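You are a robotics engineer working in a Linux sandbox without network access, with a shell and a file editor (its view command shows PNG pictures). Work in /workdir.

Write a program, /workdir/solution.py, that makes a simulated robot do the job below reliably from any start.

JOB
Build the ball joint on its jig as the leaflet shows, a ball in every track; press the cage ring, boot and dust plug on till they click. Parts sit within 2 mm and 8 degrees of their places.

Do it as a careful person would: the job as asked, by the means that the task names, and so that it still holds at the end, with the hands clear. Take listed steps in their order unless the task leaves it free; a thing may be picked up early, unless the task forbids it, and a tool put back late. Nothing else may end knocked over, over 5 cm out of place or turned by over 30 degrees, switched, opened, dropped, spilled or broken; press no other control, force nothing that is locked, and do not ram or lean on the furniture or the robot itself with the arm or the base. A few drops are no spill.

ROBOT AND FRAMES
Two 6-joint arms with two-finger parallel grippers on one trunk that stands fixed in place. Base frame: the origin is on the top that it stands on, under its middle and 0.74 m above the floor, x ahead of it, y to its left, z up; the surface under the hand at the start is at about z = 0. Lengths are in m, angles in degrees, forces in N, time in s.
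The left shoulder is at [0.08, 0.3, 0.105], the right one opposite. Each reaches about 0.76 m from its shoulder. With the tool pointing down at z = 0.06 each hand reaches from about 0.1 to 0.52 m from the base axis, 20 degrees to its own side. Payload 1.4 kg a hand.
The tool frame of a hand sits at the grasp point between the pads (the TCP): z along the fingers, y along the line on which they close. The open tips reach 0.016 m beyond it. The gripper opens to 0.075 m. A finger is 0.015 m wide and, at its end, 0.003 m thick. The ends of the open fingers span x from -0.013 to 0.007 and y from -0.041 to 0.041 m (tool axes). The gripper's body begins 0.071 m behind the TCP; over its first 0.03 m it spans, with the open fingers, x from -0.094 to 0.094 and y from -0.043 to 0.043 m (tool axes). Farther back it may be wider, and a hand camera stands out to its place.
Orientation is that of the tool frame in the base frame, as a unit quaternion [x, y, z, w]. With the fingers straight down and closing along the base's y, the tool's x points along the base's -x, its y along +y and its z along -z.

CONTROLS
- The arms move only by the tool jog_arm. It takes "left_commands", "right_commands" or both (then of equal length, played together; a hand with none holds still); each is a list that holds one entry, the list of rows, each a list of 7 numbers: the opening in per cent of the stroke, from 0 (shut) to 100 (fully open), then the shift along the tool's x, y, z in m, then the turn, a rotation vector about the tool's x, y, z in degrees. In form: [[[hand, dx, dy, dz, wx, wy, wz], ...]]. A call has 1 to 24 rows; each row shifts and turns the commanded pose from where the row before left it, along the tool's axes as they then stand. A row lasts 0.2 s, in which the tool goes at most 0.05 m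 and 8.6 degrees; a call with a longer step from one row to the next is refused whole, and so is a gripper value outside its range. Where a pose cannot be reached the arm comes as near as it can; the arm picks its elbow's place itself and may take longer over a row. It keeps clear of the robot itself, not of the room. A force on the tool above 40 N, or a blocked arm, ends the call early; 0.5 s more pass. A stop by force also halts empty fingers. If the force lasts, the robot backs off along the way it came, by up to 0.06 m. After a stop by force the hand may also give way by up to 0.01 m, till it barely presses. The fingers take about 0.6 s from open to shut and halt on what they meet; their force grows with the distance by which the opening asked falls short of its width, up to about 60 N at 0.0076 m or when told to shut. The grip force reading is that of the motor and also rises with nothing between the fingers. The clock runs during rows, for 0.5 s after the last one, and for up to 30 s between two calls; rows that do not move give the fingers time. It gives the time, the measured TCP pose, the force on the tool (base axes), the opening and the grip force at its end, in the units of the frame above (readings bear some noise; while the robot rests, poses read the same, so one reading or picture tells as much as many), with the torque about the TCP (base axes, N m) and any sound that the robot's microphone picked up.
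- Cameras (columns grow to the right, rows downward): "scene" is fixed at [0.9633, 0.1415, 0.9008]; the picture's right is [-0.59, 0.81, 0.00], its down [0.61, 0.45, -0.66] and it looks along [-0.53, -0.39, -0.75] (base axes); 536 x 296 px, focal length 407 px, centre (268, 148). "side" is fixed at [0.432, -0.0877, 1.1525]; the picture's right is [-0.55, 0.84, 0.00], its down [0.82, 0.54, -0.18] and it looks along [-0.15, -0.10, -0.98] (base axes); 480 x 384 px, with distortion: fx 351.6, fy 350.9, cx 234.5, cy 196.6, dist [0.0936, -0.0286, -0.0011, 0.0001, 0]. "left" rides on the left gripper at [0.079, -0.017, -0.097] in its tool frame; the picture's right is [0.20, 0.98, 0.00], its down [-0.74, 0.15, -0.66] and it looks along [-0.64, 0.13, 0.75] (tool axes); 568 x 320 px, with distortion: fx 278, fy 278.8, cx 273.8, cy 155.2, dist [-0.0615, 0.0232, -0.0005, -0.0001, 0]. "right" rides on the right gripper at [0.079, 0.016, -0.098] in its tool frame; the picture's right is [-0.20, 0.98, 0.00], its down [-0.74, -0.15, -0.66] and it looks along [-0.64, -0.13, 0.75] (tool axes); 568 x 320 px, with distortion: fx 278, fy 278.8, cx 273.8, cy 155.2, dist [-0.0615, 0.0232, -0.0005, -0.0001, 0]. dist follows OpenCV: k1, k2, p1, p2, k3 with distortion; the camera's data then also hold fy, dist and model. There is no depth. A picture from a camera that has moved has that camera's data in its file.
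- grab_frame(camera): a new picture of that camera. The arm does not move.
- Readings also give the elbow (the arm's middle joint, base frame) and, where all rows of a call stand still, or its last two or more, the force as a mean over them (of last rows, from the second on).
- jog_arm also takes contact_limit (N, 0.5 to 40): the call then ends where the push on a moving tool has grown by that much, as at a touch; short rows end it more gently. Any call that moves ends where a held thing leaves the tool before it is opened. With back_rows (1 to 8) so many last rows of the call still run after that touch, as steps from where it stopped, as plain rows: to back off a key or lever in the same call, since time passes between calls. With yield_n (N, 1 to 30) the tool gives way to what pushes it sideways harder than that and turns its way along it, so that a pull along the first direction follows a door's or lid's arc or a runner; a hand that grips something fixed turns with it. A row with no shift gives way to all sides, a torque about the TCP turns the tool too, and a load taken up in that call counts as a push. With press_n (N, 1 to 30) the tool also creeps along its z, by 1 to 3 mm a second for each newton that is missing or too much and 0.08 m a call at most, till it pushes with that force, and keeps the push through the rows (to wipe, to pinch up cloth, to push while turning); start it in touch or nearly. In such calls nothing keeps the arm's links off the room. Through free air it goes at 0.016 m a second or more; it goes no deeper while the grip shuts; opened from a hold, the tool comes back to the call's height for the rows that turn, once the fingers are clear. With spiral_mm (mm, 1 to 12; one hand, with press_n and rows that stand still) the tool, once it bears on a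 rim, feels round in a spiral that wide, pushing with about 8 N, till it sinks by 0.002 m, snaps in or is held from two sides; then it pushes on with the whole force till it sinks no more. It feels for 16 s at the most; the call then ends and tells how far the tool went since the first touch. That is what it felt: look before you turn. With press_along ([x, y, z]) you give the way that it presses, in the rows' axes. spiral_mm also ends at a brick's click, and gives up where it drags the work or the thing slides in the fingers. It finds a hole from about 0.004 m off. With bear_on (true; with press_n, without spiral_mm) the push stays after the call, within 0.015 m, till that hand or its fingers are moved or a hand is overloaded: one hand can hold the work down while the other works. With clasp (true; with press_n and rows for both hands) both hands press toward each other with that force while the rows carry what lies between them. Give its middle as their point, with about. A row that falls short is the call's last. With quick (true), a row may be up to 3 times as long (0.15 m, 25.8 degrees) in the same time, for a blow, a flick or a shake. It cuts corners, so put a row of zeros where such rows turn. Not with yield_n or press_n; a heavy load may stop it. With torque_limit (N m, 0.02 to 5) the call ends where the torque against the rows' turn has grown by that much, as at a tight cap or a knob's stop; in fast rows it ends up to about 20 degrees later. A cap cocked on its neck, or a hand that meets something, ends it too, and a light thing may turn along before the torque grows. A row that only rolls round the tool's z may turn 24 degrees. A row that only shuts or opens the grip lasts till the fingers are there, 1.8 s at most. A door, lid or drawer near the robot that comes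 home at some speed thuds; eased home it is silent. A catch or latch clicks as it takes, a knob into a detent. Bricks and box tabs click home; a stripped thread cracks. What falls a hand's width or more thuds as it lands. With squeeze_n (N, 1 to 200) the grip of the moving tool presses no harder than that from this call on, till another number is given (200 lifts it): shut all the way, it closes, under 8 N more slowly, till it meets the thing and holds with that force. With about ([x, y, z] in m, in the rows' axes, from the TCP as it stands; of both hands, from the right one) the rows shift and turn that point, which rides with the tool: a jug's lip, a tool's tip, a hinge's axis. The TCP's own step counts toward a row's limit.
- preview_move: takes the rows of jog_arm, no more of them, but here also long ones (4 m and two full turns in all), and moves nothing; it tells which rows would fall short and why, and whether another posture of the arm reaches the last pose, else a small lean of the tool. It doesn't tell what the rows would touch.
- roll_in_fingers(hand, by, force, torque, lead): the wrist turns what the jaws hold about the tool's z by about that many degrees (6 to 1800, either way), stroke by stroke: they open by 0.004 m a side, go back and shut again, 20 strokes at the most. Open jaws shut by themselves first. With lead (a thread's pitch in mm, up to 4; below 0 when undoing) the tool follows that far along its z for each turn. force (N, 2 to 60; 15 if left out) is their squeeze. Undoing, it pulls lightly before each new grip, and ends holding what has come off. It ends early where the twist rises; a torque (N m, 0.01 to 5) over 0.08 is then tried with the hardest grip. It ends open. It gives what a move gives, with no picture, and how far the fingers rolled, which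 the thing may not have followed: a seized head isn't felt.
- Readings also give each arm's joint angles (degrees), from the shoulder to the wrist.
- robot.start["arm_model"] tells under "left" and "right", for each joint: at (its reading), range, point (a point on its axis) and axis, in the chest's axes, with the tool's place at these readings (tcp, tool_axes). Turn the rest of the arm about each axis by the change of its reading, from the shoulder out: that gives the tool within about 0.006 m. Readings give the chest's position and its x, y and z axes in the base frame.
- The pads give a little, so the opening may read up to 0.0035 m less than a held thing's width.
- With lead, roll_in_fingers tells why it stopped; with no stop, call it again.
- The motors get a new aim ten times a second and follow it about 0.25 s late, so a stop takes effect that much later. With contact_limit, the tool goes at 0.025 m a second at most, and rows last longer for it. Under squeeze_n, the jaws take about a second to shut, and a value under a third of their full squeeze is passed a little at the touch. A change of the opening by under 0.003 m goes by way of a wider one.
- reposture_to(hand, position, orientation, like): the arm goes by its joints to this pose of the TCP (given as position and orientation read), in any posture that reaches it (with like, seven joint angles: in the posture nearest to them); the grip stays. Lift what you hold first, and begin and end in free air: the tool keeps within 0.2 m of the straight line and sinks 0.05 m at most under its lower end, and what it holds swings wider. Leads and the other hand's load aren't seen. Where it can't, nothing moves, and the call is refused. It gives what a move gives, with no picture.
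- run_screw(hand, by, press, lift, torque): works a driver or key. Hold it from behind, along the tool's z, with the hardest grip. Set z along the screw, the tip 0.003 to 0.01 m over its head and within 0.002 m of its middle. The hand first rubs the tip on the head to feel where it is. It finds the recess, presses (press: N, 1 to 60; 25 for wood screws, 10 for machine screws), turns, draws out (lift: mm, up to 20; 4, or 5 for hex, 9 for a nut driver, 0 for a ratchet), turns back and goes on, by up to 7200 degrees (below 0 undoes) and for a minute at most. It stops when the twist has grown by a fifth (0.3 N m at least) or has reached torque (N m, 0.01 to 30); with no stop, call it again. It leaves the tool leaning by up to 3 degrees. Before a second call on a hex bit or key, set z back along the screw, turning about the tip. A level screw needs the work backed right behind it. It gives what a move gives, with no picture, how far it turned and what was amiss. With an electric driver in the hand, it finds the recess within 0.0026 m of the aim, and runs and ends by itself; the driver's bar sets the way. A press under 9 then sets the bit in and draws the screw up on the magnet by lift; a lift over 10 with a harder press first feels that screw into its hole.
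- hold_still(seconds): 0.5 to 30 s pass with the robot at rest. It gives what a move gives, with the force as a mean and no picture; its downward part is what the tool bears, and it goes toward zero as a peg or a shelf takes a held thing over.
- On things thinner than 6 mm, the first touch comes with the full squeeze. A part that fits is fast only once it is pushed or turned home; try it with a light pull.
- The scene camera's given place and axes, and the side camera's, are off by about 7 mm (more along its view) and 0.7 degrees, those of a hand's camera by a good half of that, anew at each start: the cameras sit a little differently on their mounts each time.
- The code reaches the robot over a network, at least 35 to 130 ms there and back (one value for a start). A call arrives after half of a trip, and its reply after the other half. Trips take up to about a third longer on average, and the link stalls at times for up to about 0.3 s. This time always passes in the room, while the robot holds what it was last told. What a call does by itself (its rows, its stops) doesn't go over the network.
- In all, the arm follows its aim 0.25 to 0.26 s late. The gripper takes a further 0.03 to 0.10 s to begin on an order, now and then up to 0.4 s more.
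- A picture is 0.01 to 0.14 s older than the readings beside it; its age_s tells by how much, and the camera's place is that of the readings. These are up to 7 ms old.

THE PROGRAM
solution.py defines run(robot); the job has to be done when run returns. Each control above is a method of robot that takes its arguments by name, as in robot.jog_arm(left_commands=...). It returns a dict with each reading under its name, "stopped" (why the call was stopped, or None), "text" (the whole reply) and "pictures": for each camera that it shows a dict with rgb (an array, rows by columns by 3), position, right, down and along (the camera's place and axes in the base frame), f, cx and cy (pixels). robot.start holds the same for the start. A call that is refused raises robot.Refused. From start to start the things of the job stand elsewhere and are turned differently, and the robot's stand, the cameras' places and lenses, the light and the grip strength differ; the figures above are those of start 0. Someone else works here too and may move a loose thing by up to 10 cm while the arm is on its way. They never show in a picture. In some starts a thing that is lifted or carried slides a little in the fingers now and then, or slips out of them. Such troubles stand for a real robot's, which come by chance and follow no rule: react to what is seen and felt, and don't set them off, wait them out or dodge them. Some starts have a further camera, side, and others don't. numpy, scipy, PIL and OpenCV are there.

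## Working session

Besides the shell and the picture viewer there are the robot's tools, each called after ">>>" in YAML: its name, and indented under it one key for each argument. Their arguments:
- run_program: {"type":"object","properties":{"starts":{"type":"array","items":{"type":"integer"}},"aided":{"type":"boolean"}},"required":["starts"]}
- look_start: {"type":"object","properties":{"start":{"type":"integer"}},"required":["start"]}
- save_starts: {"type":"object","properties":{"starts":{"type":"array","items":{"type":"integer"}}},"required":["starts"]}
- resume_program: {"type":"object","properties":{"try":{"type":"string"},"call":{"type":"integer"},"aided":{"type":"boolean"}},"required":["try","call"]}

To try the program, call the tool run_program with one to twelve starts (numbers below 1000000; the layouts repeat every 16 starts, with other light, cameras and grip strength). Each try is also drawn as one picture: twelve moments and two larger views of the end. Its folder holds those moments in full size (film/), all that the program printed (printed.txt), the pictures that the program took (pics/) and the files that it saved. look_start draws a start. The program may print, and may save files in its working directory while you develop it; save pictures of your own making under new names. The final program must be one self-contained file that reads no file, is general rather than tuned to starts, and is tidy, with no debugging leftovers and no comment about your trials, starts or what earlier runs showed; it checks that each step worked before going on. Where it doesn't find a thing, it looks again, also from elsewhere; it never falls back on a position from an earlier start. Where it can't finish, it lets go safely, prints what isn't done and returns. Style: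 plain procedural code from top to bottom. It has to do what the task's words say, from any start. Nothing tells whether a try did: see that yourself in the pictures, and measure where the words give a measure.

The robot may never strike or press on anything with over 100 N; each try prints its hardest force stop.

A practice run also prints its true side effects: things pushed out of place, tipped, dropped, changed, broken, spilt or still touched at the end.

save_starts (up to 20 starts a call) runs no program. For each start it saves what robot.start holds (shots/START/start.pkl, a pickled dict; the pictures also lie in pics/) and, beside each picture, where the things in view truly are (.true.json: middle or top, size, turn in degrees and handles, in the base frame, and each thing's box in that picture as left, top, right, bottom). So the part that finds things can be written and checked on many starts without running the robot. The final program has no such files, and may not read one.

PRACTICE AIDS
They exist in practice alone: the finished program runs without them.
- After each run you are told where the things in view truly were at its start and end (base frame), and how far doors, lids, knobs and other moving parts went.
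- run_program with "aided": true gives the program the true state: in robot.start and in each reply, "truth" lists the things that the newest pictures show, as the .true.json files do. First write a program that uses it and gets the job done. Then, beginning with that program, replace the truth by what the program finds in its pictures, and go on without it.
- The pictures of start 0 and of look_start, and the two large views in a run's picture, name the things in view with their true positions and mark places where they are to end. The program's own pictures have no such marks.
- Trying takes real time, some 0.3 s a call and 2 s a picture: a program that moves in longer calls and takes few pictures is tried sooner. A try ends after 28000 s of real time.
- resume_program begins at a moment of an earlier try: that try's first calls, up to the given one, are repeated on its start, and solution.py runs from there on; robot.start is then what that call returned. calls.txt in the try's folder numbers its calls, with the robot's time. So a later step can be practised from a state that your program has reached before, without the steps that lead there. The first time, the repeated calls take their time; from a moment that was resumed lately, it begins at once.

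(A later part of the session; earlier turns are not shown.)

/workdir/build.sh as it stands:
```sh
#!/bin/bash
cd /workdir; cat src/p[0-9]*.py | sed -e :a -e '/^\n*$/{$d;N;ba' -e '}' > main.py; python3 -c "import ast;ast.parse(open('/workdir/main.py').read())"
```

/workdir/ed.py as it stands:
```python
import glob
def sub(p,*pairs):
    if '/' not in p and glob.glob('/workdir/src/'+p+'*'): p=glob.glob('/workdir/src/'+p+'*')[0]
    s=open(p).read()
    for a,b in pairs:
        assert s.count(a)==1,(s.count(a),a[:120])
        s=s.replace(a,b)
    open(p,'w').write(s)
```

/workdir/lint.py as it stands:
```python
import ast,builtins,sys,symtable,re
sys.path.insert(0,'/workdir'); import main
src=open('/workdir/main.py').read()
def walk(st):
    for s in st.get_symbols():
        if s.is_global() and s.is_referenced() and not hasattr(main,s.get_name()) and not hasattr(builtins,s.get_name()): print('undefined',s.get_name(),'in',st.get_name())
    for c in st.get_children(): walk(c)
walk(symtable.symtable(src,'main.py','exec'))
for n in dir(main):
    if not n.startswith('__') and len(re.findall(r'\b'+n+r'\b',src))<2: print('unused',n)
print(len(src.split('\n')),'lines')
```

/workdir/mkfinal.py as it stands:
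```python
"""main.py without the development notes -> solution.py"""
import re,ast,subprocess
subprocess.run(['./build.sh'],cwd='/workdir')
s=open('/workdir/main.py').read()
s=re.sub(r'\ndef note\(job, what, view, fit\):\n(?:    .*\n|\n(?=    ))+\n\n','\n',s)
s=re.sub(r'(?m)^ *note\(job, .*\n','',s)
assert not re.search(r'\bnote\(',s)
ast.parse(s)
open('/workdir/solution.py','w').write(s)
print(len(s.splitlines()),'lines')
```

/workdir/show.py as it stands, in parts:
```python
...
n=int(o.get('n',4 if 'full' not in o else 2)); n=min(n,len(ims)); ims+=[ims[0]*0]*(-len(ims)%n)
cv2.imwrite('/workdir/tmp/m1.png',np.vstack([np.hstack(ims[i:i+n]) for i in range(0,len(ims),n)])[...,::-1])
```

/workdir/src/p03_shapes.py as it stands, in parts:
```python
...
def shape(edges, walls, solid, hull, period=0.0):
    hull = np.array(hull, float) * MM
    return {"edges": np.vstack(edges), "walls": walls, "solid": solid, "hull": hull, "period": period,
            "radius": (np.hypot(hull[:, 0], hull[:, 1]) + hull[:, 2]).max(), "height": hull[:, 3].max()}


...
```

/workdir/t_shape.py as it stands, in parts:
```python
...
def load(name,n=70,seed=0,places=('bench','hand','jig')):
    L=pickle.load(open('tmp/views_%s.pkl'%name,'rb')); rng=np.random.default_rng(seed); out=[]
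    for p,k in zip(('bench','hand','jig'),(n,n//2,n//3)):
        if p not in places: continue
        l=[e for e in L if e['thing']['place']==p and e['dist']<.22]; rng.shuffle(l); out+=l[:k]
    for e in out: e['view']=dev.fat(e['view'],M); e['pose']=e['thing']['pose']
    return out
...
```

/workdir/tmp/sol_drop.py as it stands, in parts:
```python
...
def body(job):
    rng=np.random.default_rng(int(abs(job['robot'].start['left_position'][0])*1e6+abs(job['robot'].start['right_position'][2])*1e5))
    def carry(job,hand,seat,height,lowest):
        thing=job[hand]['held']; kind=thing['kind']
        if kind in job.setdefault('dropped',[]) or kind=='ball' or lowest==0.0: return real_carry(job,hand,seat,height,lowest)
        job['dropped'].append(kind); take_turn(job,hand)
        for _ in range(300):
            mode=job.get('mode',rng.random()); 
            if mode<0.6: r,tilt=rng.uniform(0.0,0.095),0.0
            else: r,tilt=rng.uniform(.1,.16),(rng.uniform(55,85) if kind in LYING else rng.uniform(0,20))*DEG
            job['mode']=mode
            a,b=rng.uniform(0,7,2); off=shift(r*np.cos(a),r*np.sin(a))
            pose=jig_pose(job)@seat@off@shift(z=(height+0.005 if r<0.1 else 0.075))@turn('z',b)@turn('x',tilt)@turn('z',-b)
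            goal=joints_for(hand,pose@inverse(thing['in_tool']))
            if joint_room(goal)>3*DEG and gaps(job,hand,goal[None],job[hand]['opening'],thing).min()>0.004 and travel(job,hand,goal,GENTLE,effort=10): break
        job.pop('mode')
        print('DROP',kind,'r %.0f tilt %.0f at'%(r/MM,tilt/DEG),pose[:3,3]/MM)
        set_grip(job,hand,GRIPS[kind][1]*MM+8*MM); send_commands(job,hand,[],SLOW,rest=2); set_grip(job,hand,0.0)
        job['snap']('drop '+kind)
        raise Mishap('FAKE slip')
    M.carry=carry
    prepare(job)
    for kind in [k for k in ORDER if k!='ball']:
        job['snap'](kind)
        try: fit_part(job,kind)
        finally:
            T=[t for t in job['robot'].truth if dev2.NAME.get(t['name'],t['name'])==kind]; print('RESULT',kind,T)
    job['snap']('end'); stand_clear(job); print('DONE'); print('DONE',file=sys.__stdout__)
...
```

```bash
cd /workdir; cat src/p11_take.py
```

```text
# ---------------------------------------------------------------- taking a part

MOST_SEARCHES = 36  # looks over the bench for any one part
BALL_SQUEEZE = 15.0  # N; a ball that is caught askew would shoot away from a harder grip


def others_than(job, thing):
    return [other for other in job["things"] if other is not thing and other.get("merit", 1) > SURE * (other["kind"] == "ball")]


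def place_ball(job, ball, foot, sureness):
    """Put a ball where it best suits its lines of sight, the later ones counting more, and a height for its foot."""
    eyes, ways = np.array(ball["sights"]).transpose(1, 0, 2)
    across = (np.eye(3) - ways[:, :, None] * ways[:, None]) * 0.7 ** np.arange(len(ways))[::-1, None, None]
    rows, targets = np.vstack([*across, [0, 0, sureness]]), np.r_[(across @ eyes[..., None]).ravel(), (foot + BALL) * sureness]
    set_pose(job, ball, shift(*np.linalg.lstsq(rows, targets, rcond=None)[0]) @ shift(z=-BALL))
    ball["foot"] = foot, sureness


def relocate_ball(job, view, ball, reach):
    """Find a ball near where it is thought to be."""
    around = spots_round(view, apply(ball["pose"], [0, 0, BALL]), reach)
    odds, eye, close = ball_odds(view, around), view["camera"][:3, 3], reach < 0.01
    middle, likeness = centre_ball(job, view, around.reshape(-1, 3)[odds.argmax()])
    note(job, "ball %.1f" % odds.max(), view, {"pose": shift(*middle) @ shift(z=-BALL), "score": likeness, "points": 0})
    if ball["merit"] > 0.2 and (abs(ball["from_jig"][:2, 3] - [-0.05, 0]) < [0.018, 0.04]).all():
        likeness = max(likeness, 1.1)  # on the jig's label the letters round a ball are as busy as it is
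    if likeness < 0.75 or odds.max() + 8 * likeness < (3 if close else 5):
        return False
    if not close:
        ball.update(sights=[], foot=(PLATE, 2.0) if over_plate(job, on_level(view, project(view, middle), BALL + PLATE)[0]) else (0.0, 0.2))
    ball["sights"].append((eye, unit(middle - eye)))
    place_ball(job, ball, *ball["foot"])
    note(job, "   ball at %s" % (ball["pose"][:3, 3] / MM), None, None)
    return True


def relocate(job, view, thing, reach):
    """Find a thing anew within that reach of its place, and correct the arm's height by it."""
    refresh(job)
    mark_bare(job, view)
    kind, others = thing["kind"], others_than(job, thing)
    perched = over_plate(job, thing["pose"][:3, 3]) or tilt_of(thing["pose"]) > 4 * DEG
    if perched:
        check_jig(job, view["hand"], view)
    if kind == "ball":
        return relocate_ball(job, view, thing, reach)
    variants, doubt = headings(kind, 7.5 * DEG) if reach > 8 * MM else None, reach / MM / 2.5
    fit = locate(view, thing, spread(doubt, 3) if perched else spread((doubt, doubt, 3), (0.7, 0.7, 4)), others, variants=variants)
    note(job, kind, view, fit)
    if part_merit(view, kind, fit) <= 0:
        return False
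    if perched:
        set_pose(job, thing, fit["pose"])
        return True
    in_camera, level = inverse(view["camera"]) @ fit["pose"], upright(fit["pose"], 0.0)
    learn(job, view, fit, seen_by(job, view["hand"], lambda state: level), spread((40, 40, 0.6), (0.5, 0.5, 30)))
    refresh(job)
    fit = locate(view, dict(thing, pose=upright(view["camera"] @ in_camera, 0.0)), spread((1.5, 1.5, 0.3), (0.15, 0.15, 2)), others)
    if fit is None:
        return False
    set_pose(job, thing, upright(fit["pose"], 0.0) if SHAPES[kind]["period"] else shift(*fit["pose"][:2, 3]) @ turn("z", yaw_of(thing["pose"])))
    return True


def go_straight(job, hand, pose, pace, push=None):
    path = straight_path(hand, true_tool(job, hand), pose)
    if joint_room(path).min() < 0:
        raise Mishap("a pose is out of the %s arm's reach" % hand)
    follow(job, hand, path, pace, push)
    refresh(job)


def lift(job, hand, rise):
    """Lift the tool straight up by that much; from where the arm's reach ends it also draws inward."""
    start = true_tool(job, hand)
    path = straight_path(hand, start, shift(z=rise) @ start)
    within = np.cumprod(joint_room(path) > 0.5 * DEG) > 0
    path = np.vstack([true_joints(job, hand), path[within]])
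    if not within.all():
        path = filled([*path, raised(hand, path[-1], start[2, 3] + rise)])
    if rise > 0:
        with suppress(OutOfReach):
            follow(job, hand, path[1:], SLOW)
    refresh(job)


def lift_clear(job, hand):
    """Lift the fingers, or what they hold, above whatever may stand round them."""
    refresh(job)
    thing, tool = job[hand]["held"], true_tool(job, hand)
    lowest = tool[2, 3] - TIP if thing is None else edge_points(thing["kind"], thing["pose"])[:, 2].min(initial=thing["pose"][2, 3])
    work = max(part["pose"][2, 3] + SHAPES[part["kind"]]["height"] for part in mounted(job))
    lift(job, hand, (work if over_plate(job, tool[:3, 3]) else CLUTTER) + MARGIN - lowest)


def holds(job, hand, kind, give=4.0):
    """Whether the fingers stand as far apart as that part is wide, less what the pads give (mm)."""
    return -give < job[hand]["opening"] / MM - GRIPS[kind][1] < 2.5


def check_held(job, hand, view):
    """Find how a held part sits in the fingers. A ball's outline is too faint for that; its width must do."""
    thing = job[hand]["held"]
    refresh(job)
    if not holds(job, hand, thing["kind"]):
        raise Mishap("the %s is not between the fingers" % thing["kind"])
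    if thing["kind"] == "ball":
        note(job, "held ball", view, {"pose": thing["pose"], "edges": seen_edges(view, thing), "score": 0, "points": 0})
        return
    to_thing = adjoint(inverse(thing["in_tool"]) @ shift(z=TIP / 2))
    for size in (1, 3):
        doubt = to_thing @ spread((1.5 * size, 0.3, 1.5 * size), (0.4 * size, 1.5 * size, 1.5 * size)) @ to_thing.T
        fit = locate(view, thing, doubt)
        note(job, "held " + thing["kind"], view, fit)
        if fit is not None and fit["score"] > LEAST_SCORE[thing["kind"]] - 0.05:
            thing["in_tool"] = inverse(view["tool"]) @ fit["pose"]
            refresh(job)
            return
    raise Mishap("the %s cannot be made out in the fingers" % thing["kind"])


def find_anew(job, hand, thing, reach):
    """Look at a thing once more. If it is gone from its place, the bench round there has to be searched."""
    view = look(job, hand)
    if not relocate(job, view, thing, reach):
        job["decoys"].append(thing["from_jig"])
        forget(job, thing)
        observe(job, view)
        lose(job, thing, 0.1)
        raise Mishap("the %s is not where it was seen" % thing["kind"])
    chart_view(job, view)
    chart_obstacles(job)


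def on_plate(job):
    return [ball for ball in on_bench(job, "ball") if ball["merit"] > SURE and over_plate(job, ball["pose"][:3, 3])]


def choose_thing(job, kind, aside):
    """The surest thing of a kind that can be taken, and the plan for it; the bench is searched till there is one."""
    for searches in range(MOST_SEARCHES + 1):
        least = (0.2 if kind == "ball" else 0.06) / (1 + searches // 4)
        sure = on_plate(job) if aside else [thing for thing in on_bench(job, kind) if thing["merit"] > least]
        for thing in sorted(sure, key=lambda thing: np.linalg.norm(thing["from_jig"][:2, 3]) * (kind == "ball") - 3 * min(thing["merit"], 0.3)):
            plan = plan_move(job, thing, aside)
            if plan is not None:
                return thing, plan
            suspect(job, thing["pose"][:3, 3], 0.08 / (1 + searches))
            thing["merit"] -= 0.04
            if thing["merit"] <= 0:
                forget(job, thing)
        if aside and (searches > 2 or not sure) or job["searches"] > MOST_SEARCHES:
            break
        search_once(job, SIDE if searches > 2 else [hand for hand in SIDE if "calibrated" in job[hand]])
    raise Trouble("no %s was found within reach" % kind)


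def approach(job, kind, aside):
    """Bring an open hand above a part and see it there. Gives the part and the plan for it."""
    for _ in range(12):
        thing, (hand, grasp, spot) = choose_thing(job, kind, aside)
        planned = thing["from_jig"]
        if "calibrated" not in job[hand]:
            take_turn(job, hand, joints_for(hand, thing["pose"] @ grasp)[None])
            continue
        pose = thing["pose"] @ grasp
        above, down = joints_for(hand, np.array([shift(*(np.r_[-pose[:2, 2], 1] * pick_rise(thing))) @ pose, pose]))
        take_turn(job, hand, np.array([above, down]))
        set_grip(job, hand, open_width(kind))
        if joint_room(above) < 0 or not travel(job, hand, above, onward=[down]):
            bar(job, hand, joints_for(hand, shift(z=pick_rise(thing)) @ pose))
            continue
        find_anew(job, hand, thing, 0.022)
        moved = inverse(planned) @ thing["from_jig"]
        if np.linalg.norm(moved[:3, 3]) < 0.014 and abs(yaw_of(moved)) < 12 * DEG:
            return thing, hand, grasp, spot
    raise Mishap("the hand cannot get to the %s" % kind)


def feel_for_foot(job, hand, ball):
    """Lower the fingers round a ball till they touch what it lies on, for a picture does not tell how far down that is."""
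    start = true_tool(job, hand)
    step = max(4 * MM, np.linalg.norm((start[:3, 3] - shoulder(hand))[:2]) * 0.8 * DEG)
    path = joints_for(hand, np.array([shift(z=-drop) @ start for drop in np.arange(1, 12) * step]))
    heights = [start[2, 3]]
    follow(job, hand, path[:1], SLOW, push=0)
    for onward in np.diff(path[joint_room(path) > 0], axis=0):
        heights.append(true_tool(job, hand)[2, 3])
        note(job, "   touch step %.1f of %.1f tips %.1f" % ((heights[-2] - heights[-1]) / MM, step / MM, tip_height("ball", true_tool(job, hand)) / MM), None, None)
        if len(heights) > 2 and heights[-2] - heights[-1] < 0.35 * step and heights[-3] - heights[-1] < step:
            break
        send_commands(job, hand, [[job[hand]["command"] + onward]], SLOW)
    place_ball(job, ball, tip_height("ball", true_tool(job, hand)), 1.0)
    lift(job, hand, step)


def straddle(job, hand, thing, grasp):
    """Lower the open fingers round a part, looking on the way."""
    kind, hover = thing["kind"], 2.5 * MM * (thing["kind"] == "ball")

    def over(height):
        return shift(z=height) @ thing["pose"] @ grasp
    go_straight(job, hand, over(max(SHAPES[kind]["height"] + 5 * MM - GRIPS[kind][0] * MM, 0.015)), GENTLE)
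    find_anew(job, hand, thing, 7 * MM)
    if kind == "ball" and over_plate(job, thing["pose"][:3, 3]):
        settle(job, hand, over(0.015), 1.2 * MM)
    elif kind == "ball":
        settle(job, hand, over(0.015), 3 * MM, 2)
        feel_for_foot(job, hand, thing)
    go_straight(job, hand, over(hover), SLOW, push=0)
    short = (true_tool(job, hand) - over(hover))[2, 3]
    find_anew(job, hand, thing, 4 * MM)
    if min(short, (true_tool(job, hand) - over(hover))[2, 3]) > 6 * MM:
        raise Mishap("the fingers did not get down round the %s" % kind)
    settle(job, hand, over(hover), 1.3 * MM, 3)
    if kind == "ball":
        go_straight(job, hand, over(0.0), SLOW, push=1.5)


def take(job, kind, aside=False):
    """Take a part up. Gives the hand, and a spot on the bench if the part must be passed on there."""
    thing, hand, grasp, spot = approach(job, kind, aside)
    first_seen = thing["pose"]
    straddle(job, hand, thing, grasp)
    set_grip(job, hand, 0.0, BALL_SQUEEZE if kind == "ball" else 200.0)
    note(job, "   shut on %s %.1f tips %.1f" % (kind, job[hand]["opening"] / MM, (tip_height(kind, true_tool(job, hand)) - thing["pose"][2, 3]) / MM), None, None)
    if not holds(job, hand, kind, 2.7 if kind == "ball" else 4.0):
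        set_grip(job, hand, open_width(kind))
        set_pose(job, thing, first_seen)["merit"] /= 2
        raise Mishap("the fingers missed the %s" % kind)
    in_tool, measured = inverse(grasp), inverse(true_tool(job, hand)) @ thing["pose"]
    in_tool[[0, 2], 3] = measured[[0, 2], 3]
    for double in near(job, thing["pose"], 0.03 if kind == "ball" else np.inf):
        if double is not thing and double["kind"] == kind:
            forget(job, double)
    thing.update(place="hand", hand=hand, in_tool=in_tool, borne=True)
    job[hand]["held"] = thing
    lift(job, hand, 0.015)
    check_held(job, hand, look(job, hand))
    lift_clear(job, hand)
    return hand, spot
```

```bash
cd /workdir; ls mkfinal.py; head -3 solution.py
```

```text
mkfinal.py
import sys; sys.path.insert(0,'/workdir')
from main import *
import main as M, dev2
```

```bash
cd /workdir; cat > /tmp/e.py <<'EOF'
from ed import sub
sub('p13',('''    except (Trouble, robot.Refused) as trouble:
        print("stopped''','''    except Exception as trouble:
        print("stopped'''),('''    except (Trouble, robot.Refused) as trouble:
        print("the arms''','''    except Exception as trouble:
        print("the arms'''))
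EOF
PYTHONPATH=. python3 /tmp/e.py; python3 mkfinal.py; python3 lint.py; grep -n "note\b" solution.py; python3 -c "import solution"; cp solution.py tmp/final_031.py
```

```text
2454 lines
undefined x in top
undefined y in top
undefined rim in top
2479 lines
2346:    """After a mishap: note what has slipped out of the fingers, and lift the working hand clear."""
```

>>> run_program:
  starts: [136,137,138,139,140,141,142,143,144,145]
  aided: false

```text
start 136: the program ran to its end; ended at 574 s after 527 calls; force stops 0; side effects: none; picture: runs/031_start136/film.png
truly, at the start (base frame, m): outer race middle [0.383, -0.222, 0.013], turned 5.0 degrees; ball cage middle [0.339, 0.08, 0.009], turned 68.0 degrees; inner race middle [0.124, 0.037, 0.017], turned -96.0 degrees; steel ball middle [0.192, 0.144, 0.008], turned 162.0 degrees; steel ball middle [0.575, -0.237, 0.008], turned 51.0 degrees; steel ball middle [0.483, -0.097, 0.008], turned -9.0 degrees; steel ball middle [0.472, 0.0, 0.008], turned 78.0 degrees; steel ball middle [0.639, -0.027, 0.008], turned 162.0 degrees; steel ball middle [0.43, 0.007, 0.008], turned 80.0 degrees; cage ring middle [0.197, -0.128, 0.006], turned 165.0 degrees; rubber boot middle [0.548, 0.096, 0.035], turned -135.0 degrees; dust plug middle [0.231, -0.039, 0.015], turned -112.0 degrees; leaflet middle [0.463, 0.321, 0.133], turned -9.0 degrees; ball holder middle [0.565, -0.037, 0.005], turned 0.0 degrees; stepped jaw middle [0.719, 0.083, 0.012], turned 3.0 degrees; stepped jaw middle [0.719, 0.027, 0.012], turned -6.0 degrees
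truly, at the end (base frame, m): outer race middle [0.33, -0.017, 0.033], turned 60.0 degrees; ball cage middle [0.329, -0.017, 0.034], turned 60.0 degrees; inner race middle [0.33, -0.017, 0.042], turned -120.0 degrees; steel ball middle [0.344, 0.007, 0.036], turned 90.0 degrees; steel ball middle [0.357, -0.017, 0.036], turned 53.0 degrees; steel ball middle [0.344, -0.041, 0.036], turned 75.0 degrees; steel ball middle [0.302, -0.018, 0.036], turned 17.0 degrees; steel ball middle [0.316, 0.007, 0.036], turned -57.0 degrees; steel ball middle [0.316, -0.041, 0.036], turned 152.0 degrees; cage ring middle [0.329, -0.017, 0.05], turned 146.0 degrees; rubber boot middle [0.33, -0.017, 0.074], turned -165.0 degrees; dust plug middle [0.33, -0.017, 0.113], turned -83.0 degrees; leaflet middle [0.463, 0.321, 0.133], turned -9.0 degrees; roller middle [-0.112, -0.172, 0.016], turned 0.0 degrees
the ball joint is built

start 137: the program ran to its end; ended at 488 s after 471 calls; force stops 0; side effects: none; picture: runs/031_start137/film.png
truly, at the start (base frame, m): outer race middle [0.353, 0.367, 0.013], turned 141.0 degrees; ball cage middle [0.211, 0.038, 0.009], turned 168.0 degrees; steel ball middle [0.133, 0.03, 0.008], turned 136.0 degrees; steel ball middle [0.322, 0.036, 0.008], turned 42.0 degrees; steel ball middle [0.233, 0.282, 0.008], turned 93.0 degrees; steel ball middle [0.183, -0.106, 0.008], turned 89.0 degrees; steel ball middle [0.45, 0.237, 0.008], turned 177.0 degrees; steel ball middle [0.178, 0.16, 0.008], turned 72.0 degrees; cage ring middle [0.377, 0.204, 0.006], turned -33.0 degrees; rubber boot middle [0.456, 0.011, 0.035], turned -78.0 degrees; dust plug middle [0.155, 0.209, 0.015], turned -74.0 degrees; stepped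 jaw middle [0.383, -0.219, 0.012], turned -87.0 degrees; stepped jaw middle [0.327, -0.219, 0.012], turned -96.0 degrees; stepped jaw middle [0.267, -0.219, 0.012], turned -86.0 degrees; leaflet middle [0.629, 0.141, 0.133], turned -91.0 degrees; ball holder middle [0.263, -0.065, 0.005], turned -90.0 degrees
truly, at the end (base frame, m): outer race middle [0.283, 0.17, 0.033], turned 90.0 degrees; ball cage middle [0.283, 0.17, 0.034], turned -151.0 degrees; steel ball middle [0.307, 0.156, 0.035], turned -170.0 degrees; steel ball middle [0.259, 0.157, 0.036], turned 145.0 degrees; steel ball middle [0.307, 0.183, 0.036], turned 94.0 degrees; steel ball middle [0.283, 0.143, 0.036], turned -166.0 degrees; steel ball middle [0.284, 0.198, 0.036], turned 159.0 degrees; steel ball middle [0.259, 0.184, 0.036], turned 124.0 degrees; cage ring middle [0.283, 0.17, 0.05], turned -95.0 degrees; rubber boot middle [0.283, 0.17, 0.074], turned -79.0 degrees; dust plug middle [0.283, 0.17, 0.113], turned -106.0 degrees; roller middle [0.128, 0.612, 0.016], turned -90.0 degrees; roller middle [0.128, 0.645, 0.016], turned -90.0 degrees; thumb nut middle [0.253, 0.645, 0.007], turned -180.0 degrees; roller rest middle [0.128, 0.678, 0.01], turned -90.0 degrees; setting ring middle [0.266, -0.67, 0.013], turned 180.0 degrees
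trying again: the outer race is not where it was seen
the ball joint is built

start 138: the program ran to its end; ended at 599 s after 532 calls; force stops 0; side effects: none; picture: runs/031_start138/film.png
truly, at the start (base frame, m): outer race middle [0.118, 0.072, 0.013], turned -47.0 degrees; ball cage middle [0.387, 0.195, 0.009], turned 6.0 degrees; inner race middle [0.199, 0.203, 0.017], turned -150.0 degrees; steel ball middle [0.228, -0.255, 0.008], turned 176.0 degrees; steel ball middle [0.521, -0.24, 0.008], turned -145.0 degrees; steel ball middle [0.105, -0.055, 0.008], turned -165.0 degrees; steel ball middle [0.481, -0.268, 0.008], turned 83.0 degrees; steel ball middle [0.298, 0.183, 0.008], turned -136.0 degrees; steel ball middle [0.26, 0.175, 0.008], turned 93.0 degrees; cage ring middle [0.409, 0.104, 0.006], turned 34.0 degrees; rubber boot middle [0.415, -0.153, 0.035], turned -1.0 degrees; dust plug middle [0.211, 0.331, 0.015], turned 68.0 degrees; stepped jaw middle [0.383, -0.319, 0.012], turned -87.0 degrees; stepped jaw middle [0.327, -0.319, 0.012], turned -96.0 degrees; stepped jaw middle [0.267, -0.319, 0.012], turned -86.0 degrees; ball holder middle [0.263, -0.165, 0.005], turned -90.0 degrees
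truly, at the end (base frame, m): outer race middle [0.283, 0.07, 0.033], turned -30.0 degrees; ball cage middle [0.283, 0.07, 0.034], turned 30.0 degrees; inner race middle [0.283, 0.07, 0.042], turned 150.0 degrees; steel ball middle [0.283, 0.043, 0.036], turned -79.0 degrees; steel ball middle [0.307, 0.056, 0.036], turned 102.0 degrees; steel ball middle [0.259, 0.056, 0.036], turned -82.0 degrees; steel ball middle [0.307, 0.083, 0.036], turned 126.0 degrees; steel ball middle [0.282, 0.097, 0.036], turned 155.0 degrees; steel ball middle [0.259, 0.083, 0.036], turned 46.0 degrees; cage ring middle [0.283, 0.07, 0.05], turned -27.0 degrees; rubber boot middle [0.283, 0.07, 0.074], turned 29.0 degrees; dust plug middle [0.283, 0.07, 0.113], turned -19.0 degrees; roller middle [0.128, 0.512, 0.016], turned -90.0 degrees; roller middle [0.128, 0.545, 0.016], turned -90.0 degrees; roller middle [0.128, 0.578, 0.016], turned -90.0 degrees; roller rest middle [0.128, 0.578, 0.01], turned -90.0 degrees
trying again: the inner race is not where it was seen
the ball joint is built

start 139: the program ran to its end; ended at 669 s after 605 calls; force stops 0; side effects: none; picture: runs/031_start139/film.png
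truly, at the start (base frame, m): outer race middle [0.158, 0.056, 0.013], turned 74.0 degrees; ball cage middle [0.279, 0.314, 0.009], turned 109.0 degrees; inner race middle [0.372, 0.298, 0.017], turned 114.0 degrees; steel ball middle [0.33, 0.205, 0.018], turned -7.0 degrees; steel ball middle [0.239, 0.055, 0.008], turned 79.0 degrees; steel ball middle [0.317, 0.132, 0.018], turned -83.0 degrees; steel ball middle [0.139, 0.191, 0.008], turned 7.0 degrees; steel ball middle [0.087, -0.124, 0.008], turned -41.0 degrees; steel ball middle [0.387, 0.014, 0.008], turned 151.0 degrees; cage ring middle [0.323, 0.057, 0.006], turned -65.0 degrees; rubber boot middle [0.492, -0.11, 0.035], turned -136.0 degrees; dust plug middle [0.412, 0.123, 0.015], turned -125.0 degrees; stepped jaw middle [0.383, -0.219, 0.012], turned -87.0 degrees; stepped jaw middle [0.327, -0.219, 0.012], turned -96.0 degrees; stepped jaw middle [0.267, -0.219, 0.012], turned -86.0 degrees; leaflet middle [0.593, 0.195, 0.133], turned -101.0 degrees
truly, at the end (base frame, m): outer race middle [0.283, 0.17, 0.033], turned 90.0 degrees; inner race middle [0.283, 0.17, 0.042], turned 90.0 degrees; steel ball middle [0.306, 0.156, 0.036], turned -112.0 degrees; steel ball middle [0.259, 0.184, 0.036], turned 112.0 degrees; steel ball middle [0.306, 0.184, 0.036], turned -7.0 degrees; steel ball middle [0.283, 0.197, 0.036], turned -56.0 degrees; steel ball middle [0.282, 0.142, 0.035], turned -7.0 degrees; steel ball middle [0.259, 0.156, 0.036], turned -118.0 degrees; cage ring middle [0.283, 0.17, 0.05], turned -3.0 degrees; rubber boot middle [0.283, 0.17, 0.074], turned -106.0 degrees; dust plug middle [0.283, 0.17, 0.113], turned -64.0 degrees; roller middle [0.128, 0.612, 0.016], turned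 -90.0 degrees; roller middle [0.128, 0.645, 0.016], turned -90.0 degrees; thumb nut middle [0.253, 0.645, 0.007], turned -180.0 degrees; roller middle [0.128, 0.678, 0.016], turned -90.0 degrees; roller rest middle [0.128, 0.678, 0.01], turned -90.0 degrees
trying again: the ball is not where it was seen
trying again: the right hand has come down on something
the ball joint is built

start 140: the program ran to its end; ended at 568 s after 514 calls; force stops 0; side effects: none; picture: runs/031_start140/film.png
truly, at the start (base frame, m): outer race middle [0.128, 0.127, 0.013], turned 28.0 degrees; ball cage middle [0.253, -0.059, 0.009], turned -137.0 degrees; inner race middle [0.256, 0.258, 0.017], turned -108.0 degrees; steel ball middle [0.484, -0.216, 0.008], turned -36.0 degrees; steel ball middle [0.124, -0.053, 0.018], turned -145.0 degrees; steel ball middle [0.319, -0.119, 0.008], turned 149.0 degrees; steel ball middle [0.379, -0.146, 0.008], turned 155.0 degrees; steel ball middle [0.429, -0.079, 0.008], turned -3.0 degrees; steel ball middle [0.434, 0.046, 0.008], turned 67.0 degrees; cage ring middle [0.366, -0.01, 0.006], turned -161.0 degrees; rubber boot middle [0.294, -0.207, 0.035], turned 172.0 degrees; dust plug middle [0.339, 0.171, 0.015], turned -106.0 degrees; stepped jaw middle [0.383, -0.319, 0.012], turned -87.0 degrees; stepped jaw middle [0.327, -0.319, 0.012], turned -96.0 degrees; stepped jaw middle [0.267, -0.319, 0.012], turned -86.0 degrees; leaflet middle [0.567, 0.117, 0.133], turned -88.0 degrees
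truly, at the end (base frame, m): outer race middle [0.283, 0.07, 0.033], turned 30.0 degrees; ball cage middle [0.283, 0.07, 0.034], turned -89.0 degrees; inner race middle [0.283, 0.07, 0.042], turned -150.0 degrees; steel ball middle [0.307, 0.056, 0.036], turned 109.0 degrees; steel ball middle [0.307, 0.084, 0.036], turned -180.0 degrees; steel ball middle [0.283, 0.097, 0.036], turned 137.0 degrees; steel ball middle [0.283, 0.043, 0.036], turned -129.0 degrees; steel ball middle [0.259, 0.056, 0.036], turned -179.0 degrees; steel ball middle [0.259, 0.084, 0.036], turned -176.0 degrees; cage ring middle [0.283, 0.07, 0.05], turned -86.0 degrees; rubber boot middle [0.283, 0.07, 0.074], turned -157.0 degrees; dust plug middle [0.283, 0.07, 0.113], turned -106.0 degrees; roller middle [0.128, 0.512, 0.016], turned -90.0 degrees; roller middle [0.128, 0.545, 0.016], turned -90.0 degrees; thumb nut middle [0.253, 0.545, 0.007], turned -180.0 degrees; roller middle [0.128, 0.578, 0.016], turned -90.0 degrees
trying again: the dust plug did not click
the ball joint is built

start 141: the program ran to its end; ended at 551 s after 495 calls; force stops 0; side effects: none; picture: runs/031_start141/film.png
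truly, at the start (base frame, m): outer race middle [0.348, 0.329, 0.013], turned 178.0 degrees; ball cage middle [0.313, 0.472, 0.009], turned -137.0 degrees; inner race middle [0.252, 0.028, 0.017], turned -123.0 degrees; steel ball middle [0.103, 0.022, 0.008], turned -21.0 degrees; steel ball middle [0.154, -0.018, 0.008], turned -43.0 degrees; steel ball middle [0.07, -0.042, 0.008], turned 152.0 degrees; steel ball middle [0.451, -0.125, 0.008], turned -31.0 degrees; steel ball middle [0.344, -0.002, 0.008], turned -94.0 degrees; steel ball middle [0.335, 0.066, 0.008], turned -74.0 degrees; cage ring middle [0.225, 0.308, 0.006], turned 9.0 degrees; rubber boot middle [0.142, 0.14, 0.035], turned -8.0 degrees; dust plug middle [0.154, 0.354, 0.015], turned -115.0 degrees; stepped jaw middle [0.383, -0.219, 0.012], turned -87.0 degrees; stepped jaw middle [0.327, -0.219, 0.012], turned -96.0 degrees; stepped jaw middle [0.267, -0.219, 0.012], turned -86.0 degrees; leaflet middle [0.585, 0.177, 0.133], turned -80.0 degrees
truly, at the end (base frame, m): outer race middle [0.283, 0.17, 0.033], turned 150.0 degrees; ball cage middle [0.283, 0.17, 0.034], turned 150.0 degrees; inner race middle [0.283, 0.17, 0.042], turned -90.0 degrees; steel ball middle [0.307, 0.156, 0.036], turned 35.0 degrees; steel ball middle [0.283, 0.197, 0.036], turned -58.0 degrees; steel ball middle [0.284, 0.142, 0.036], turned 60.0 degrees; steel ball middle [0.307, 0.183, 0.036], turned 60.0 degrees; steel ball middle [0.259, 0.156, 0.036], turned -20.0 degrees; steel ball middle [0.259, 0.183, 0.036], turned -59.0 degrees; cage ring middle [0.283, 0.17, 0.05], turned -23.0 degrees; rubber boot middle [0.283, 0.17, 0.074], turned 7.0 degrees; dust plug middle [0.283, 0.17, 0.113],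 turned -108.0 degrees; stepped jaw middle [0.383, -0.219, 0.012], turned -87.0 degrees; stepped jaw middle [0.327, -0.219, 0.012], turned -96.0 degrees; stepped jaw middle [0.267, -0.219, 0.012], turned -86.0 degrees; roller middle [0.128, 0.612, 0.016], turned -90.0 degrees
trying again: the left arm fell short
the ball joint is built

start 142: the program ran to its end; ended at 566 s after 495 calls; force stops 0; side effects: none; picture: runs/031_start142/film.png
truly, at the start (base frame, m): outer race middle [0.005, -0.149, 0.013], turned 153.0 degrees; ball cage middle [0.104, 0.042, 0.009], turned 85.0 degrees; inner race middle [0.363, -0.116, 0.017], turned -62.0 degrees; steel ball middle [0.262, -0.277, 0.008], turned -79.0 degrees; steel ball middle [0.429, -0.347, 0.018], turned 22.0 degrees; steel ball middle [0.191, -0.214, 0.018], turned 13.0 degrees; steel ball middle [0.481, -0.233, 0.008], turned 175.0 degrees; steel ball middle [0.475, -0.286, 0.008], turned -48.0 degrees; cage ring middle [0.3, -0.044, 0.006], turned -129.0 degrees; rubber boot middle [0.174, -0.355, 0.035], turned -20.0 degrees; dust plug middle [0.351, -0.215, 0.015], turned 23.0 degrees; ball holder middle [0.373, -0.355, 0.005], turned -45.0 degrees; stepped jaw middle [0.485, -0.461, 0.012], turned -41.0 degrees; stepped jaw middle [0.567, -0.378, 0.012], turned -42.0 degrees; leaflet middle [0.559, -0.057, 0.133], turned -45.0 degrees
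truly, at the end (base frame, m): outer race middle [0.221, -0.175, 0.033], turned -45.0 degrees; ball cage middle [0.221, -0.174, 0.034], turned -105.0 degrees; inner race middle [0.221, -0.175, 0.042], turned -105.0 degrees; steel ball middle [0.195, -0.182, 0.036], turned 8.0 degrees; steel ball middle [0.241, -0.194, 0.036], turned 82.0 degrees; steel ball middle [0.202, -0.155, 0.036], turned -132.0 degrees; steel ball middle [0.214, -0.201, 0.036], turned -19.0 degrees; cage ring middle [0.221, -0.174, 0.05], turned -174.0 degrees; rubber boot middle [0.221, -0.175, 0.074], turned 85.0 degrees; dust plug middle [0.221, -0.174, 0.113], turned 38.0 degrees; ball holder middle [0.375, -0.354, 0.005], turned -45.0 degrees; leaflet middle [0.559, -0.057, 0.133], turned -45.0 degrees
trying again: the right arm fell short
the ball joint is built

start 143: the simulator could not run this start; take another

start 144: the program ran to its end; ended at 623 s after 584 calls; force stops 0; side effects: none; picture: runs/031_start144/film.png
truly, at the start (base frame, m): outer race middle [0.179, -0.026, 0.013], turned -32.0 degrees; ball cage middle [0.103, 0.092, 0.009], turned 113.0 degrees; inner race middle [0.482, -0.084, 0.017], turned 26.0 degrees; steel ball middle [0.535, -0.151, 0.008], turned 123.0 degrees; steel ball middle [0.268, -0.021, 0.018], turned -158.0 degrees; steel ball middle [0.297, -0.145, 0.008], turned 9.0 degrees; steel ball middle [0.637, -0.135, 0.008], turned 61.0 degrees; steel ball middle [0.17, 0.059, 0.008], turned 82.0 degrees; steel ball middle [0.237, 0.082, 0.008], turned 37.0 degrees; cage ring middle [0.207, -0.194, 0.006], turned 121.0 degrees; rubber boot middle [0.454, 0.085, 0.035], turned -126.0 degrees; dust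 plug middle [0.386, -0.139, 0.015], turned -134.0 degrees; ball holder middle [0.565, -0.037, 0.005], turned 0.0 degrees; stepped jaw middle [0.719, 0.083, 0.012], turned 3.0 degrees; stepped jaw middle [0.719, 0.027, 0.012], turned -6.0 degrees; stepped jaw middle [0.719, -0.033, 0.012], turned 4.0 degrees
truly, at the end (base frame, m): outer race middle [0.33, -0.017, 0.033], turned -60.0 degrees; ball cage middle [0.33, -0.017, 0.034], turned 61.0 degrees; inner race middle [0.33, -0.017, 0.042], turned 60.0 degrees; steel ball middle [0.344, -0.04, 0.036], turned -124.0 degrees; steel ball middle [0.317, -0.041, 0.036], turned 40.0 degrees; steel ball middle [0.302, -0.017, 0.036], turned -9.0 degrees; steel ball middle [0.344, 0.007, 0.036], turned 42.0 degrees; cage ring middle [0.33, -0.017, 0.05], turned 141.0 degrees; rubber boot middle [0.33, -0.017, 0.074], turned -139.0 degrees; dust plug middle [0.33, -0.017, 0.113], turned -117.0 degrees; roller middle [-0.112, -0.172, 0.016], turned 0.0 degrees
trying again: the inner race is not where it was seen
the ball joint is built

start 145: the program ran to its end; ended at 702 s after 597 calls; force stops 0; side effects: none; picture: runs/031_start145/film.png
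truly, at the start (base frame, m): outer race middle [0.197, -0.002, 0.013], turned 140.0 degrees; ball cage middle [0.339, -0.053, 0.009], turned -164.0 degrees; inner race middle [0.441, -0.232, 0.017], turned -17.0 degrees; steel ball middle [0.44, -0.448, 0.008], turned 44.0 degrees; steel ball middle [0.369, -0.268, 0.008], turned -80.0 degrees; steel ball middle [0.241, -0.352, 0.008], turned 172.0 degrees; steel ball middle [0.35, -0.487, 0.008], turned -80.0 degrees; steel ball middle [0.393, -0.138, 0.008], turned 104.0 degrees; steel ball middle [0.194, -0.212, 0.008], turned -97.0 degrees; cage ring middle [0.469, -0.124, 0.006], turned -161.0 degrees; rubber boot middle [0.578, -0.293, 0.035], turned 130.0 degrees; dust plug middle [0.142, 0.058, 0.015], turned 128.0 degrees; ball holder middle [0.444, -0.355, 0.005], turned -45.0 degrees; stepped jaw middle [0.556, -0.461, 0.012], turned -41.0 degrees; stepped jaw middle [0.598, -0.418, 0.012], turned -51.0 degrees; stepped jaw middle [0.638, -0.378, 0.012], turned -42.0 degrees
truly, at the end (base frame, m): outer race middle [0.292, -0.175, 0.033], turned 135.0 degrees; ball cage middle [0.292, -0.175, 0.034], turned -165.0 degrees; inner race middle [0.292, -0.175, 0.042], turned -44.0 degrees; steel ball middle [0.312, -0.194, 0.036], turned 80.0 degrees; steel ball middle [0.273, -0.155, 0.036], turned -125.0 degrees; steel ball middle [0.318, -0.167, 0.036], turned -147.0 degrees; steel ball middle [0.3, -0.148, 0.036], turned 25.0 degrees; steel ball middle [0.285, -0.201, 0.036], turned 171.0 degrees; steel ball middle [0.266, -0.182, 0.036], turned -170.0 degrees; cage ring middle [0.292, -0.175, 0.05], turned -139.0 degrees; rubber boot middle [0.292, -0.175, 0.074], turned 164.0 degrees; dust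 plug middle [0.292, -0.175, 0.113], turned 82.0 degrees; ball holder middle [0.444, -0.355, 0.005], turned -45.0 degrees; thumb nut middle [-0.115, 0.19, 0.007], turned -135.0 degrees; stepped jaw middle [0.556, -0.461, 0.012], turned -41.0 degrees; leaflet middle [-0.108, 0.528, 0.133], turned -45.0 degrees
trying again: the right arm was stopped (stopped in row 9 (right hand): the held thing left the tool; the commanded pose is now the measured one)
the inner race is not in its place
trying again: the boot does not go in
the ball joint is built
```

View /workdir/runs/031_start144/film.png

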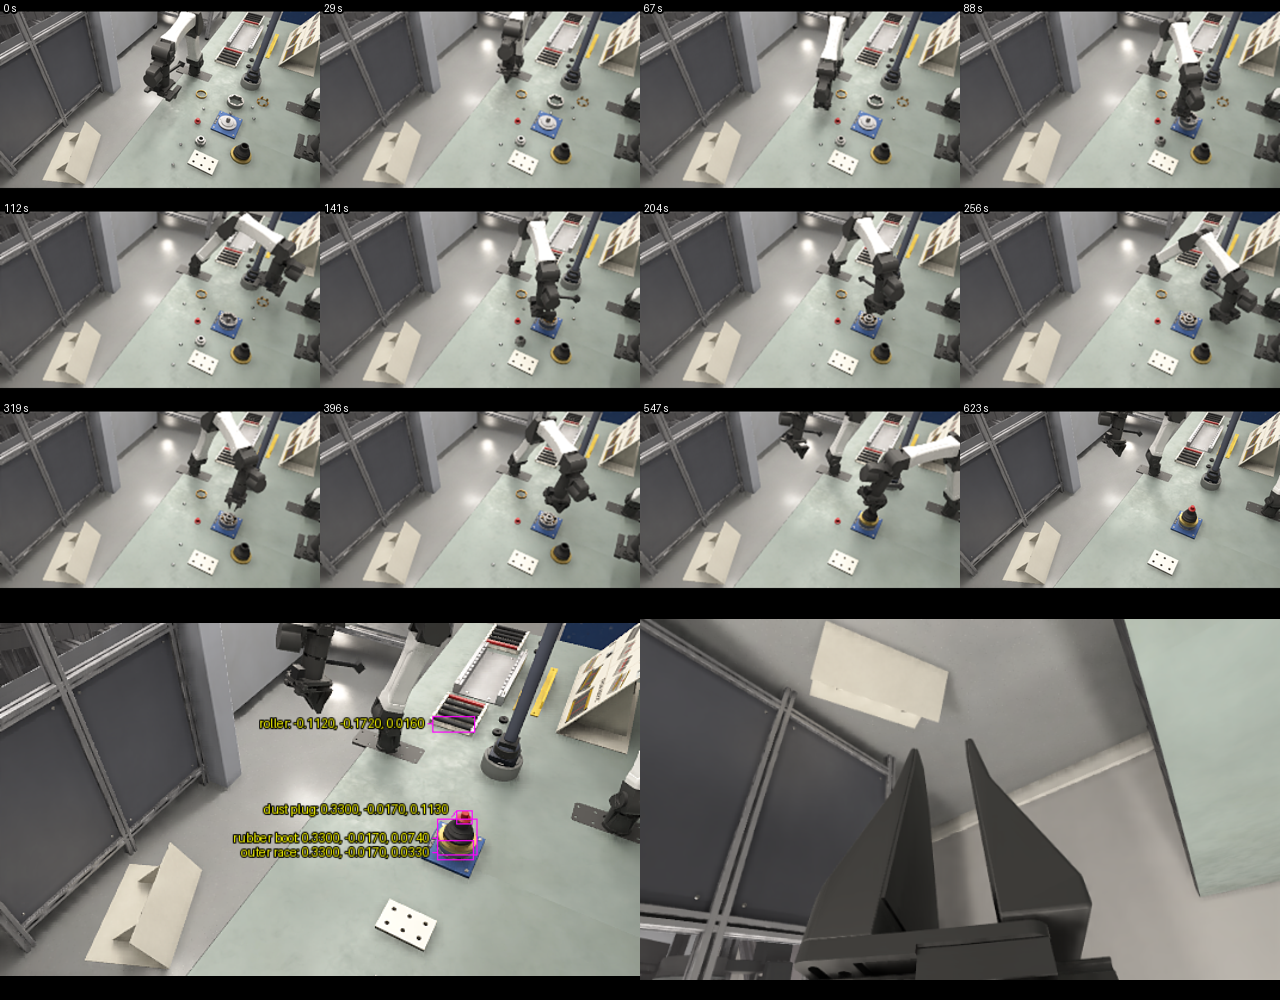

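```bash
cd /workdir; ls runs/031_start144 runs/031_start144/film; ls runs/031_start144/pics | wc -l; ls runs/031_start144/pics | tail -8; tail -5 runs/031_start144/calls.txt | cut -c1-200; du -sh runs; df -h . | tail -1
```

```text
runs/031_start144:
calls.txt
film
film.png
pics
printed.txt
solution.py

runs/031_start144/film:
00_0s.png
01_29s.png
02_67s.png
03_88s.png
04_112s.png
05_141s.png
06_204s.png
07_256s.png
08_319s.png
09_396s.png
10_547s.png
11_623s.png
262
616_right.json
616_right.png
619_right.json
619_right.png
624_right.json
624_right.png
630_right.json
630_right.png
580 617.8 s jog_arm
581 619.1 s jog_arm
582 619.3 s grab_frame
583 619.5 s preview_move
584 623.1 s jog_arm
24G	runs
/dev/vda        252G   29G   53G  35% /
```

```bash
cd /workdir; cat runs/031_start144/pics/630_right.json | head -c 600; echo; cat > balls.py <<'EOF'
"""balls.py RUN_start x y [from to]: crops round the jig from the program's own pictures"""
import sys,glob,json,cv2,numpy as np
out=[]
for arg in sys.argv[1:]:
    run,x,y,a,b=arg.split(','); P=np.array([float(x),float(y),0.04]); fs=sorted(glob.glob('/workdir/runs/%s/pics/*.png'%run),key=lambda f:int(f.split('/')[-1].split('_')[0]))
    row=[]
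    for f in fs[int(len(fs)*float(a)):int(len(fs)*float(b))]:
        c=json.load(open(f[:-3]+'json')); c=c.get('camera',c) if isinstance(c.get('camera'),dict) else c
        d=P-np.array(c['position']); z=d@c['along']
        if z<0.05 or z>0.3: continue
        u,v=c['cx']+c['f']*(d@c['right'])/z,c['cy']+c['f']*(d@c['down'])/z; r=c['f']*0.055/z
        im=cv2.imread(f)
        if not(r*.6<u<im.shape[1]-r*.6 and r*.6<v<im.shape[0]-r*.6): continue
        t=cv2.warpAffine(im,np.float32([[100/r,0,100-u*100/r],[0,100/r,100-v*100/r]]),(200,200),flags=cv2.INTER_CUBIC)
        cv2.putText(t,run[-3:]+':'+f.split('/')[-1].split('_')[0],(2,12),0,.45,(0,255,255),1); row.append(t)
    row=[row[i] for i in np.linspace(0,len(row)-1,6).round().astype(int)] if row else [np.zeros((200,200,3),np.uint8)]*6
    out.append(np.hstack(row))
cv2.imwrite('/workdir/tmp/m1.png',np.vstack(out))
EOF
python3 balls.py 031_start144,0.33,-0.017,0.72,0.88 031_start142,0.221,-0.175,0.72,0.88
```

```text
{"position": [0.2548, -0.0869, 0.2296], "right": [-0.5869, 0.8093, 0.0204], "down": [0.4808, 0.3281, 0.8132], "along": [0.6515, 0.487, -0.5817], "f": 278.0, "cx": 273.8, "cy": 155.2, "fy": 278.8, "dist": [-0.0615, 0.0232, -0.0005, -0.0001, 0], "model": "radial", "age_s": 0.045}
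```

View /workdir/tmp/m1.png

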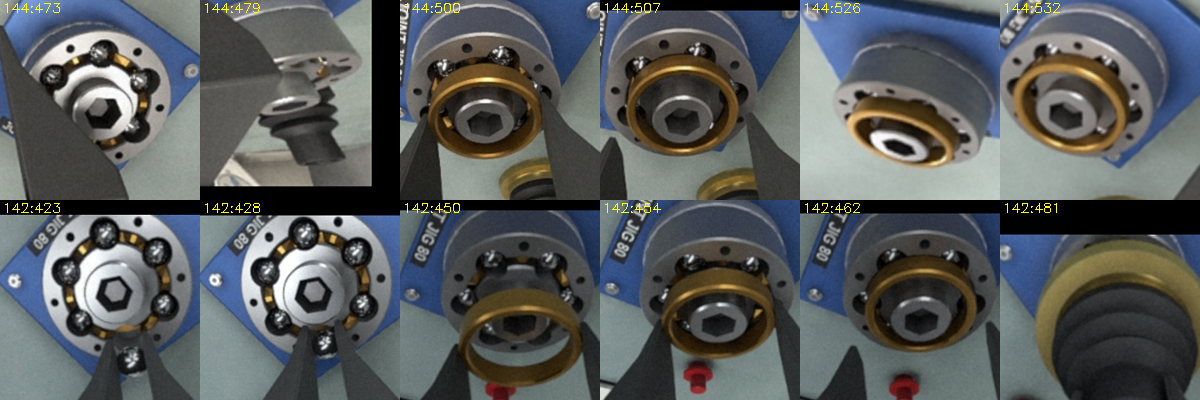

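```bash
cd /workdir; python3 balls.py 031_start144,0.33,-0.017,0.58,0.68 031_start144,0.33,-0.017,0.68,0.78
```

```text
(no output)
```

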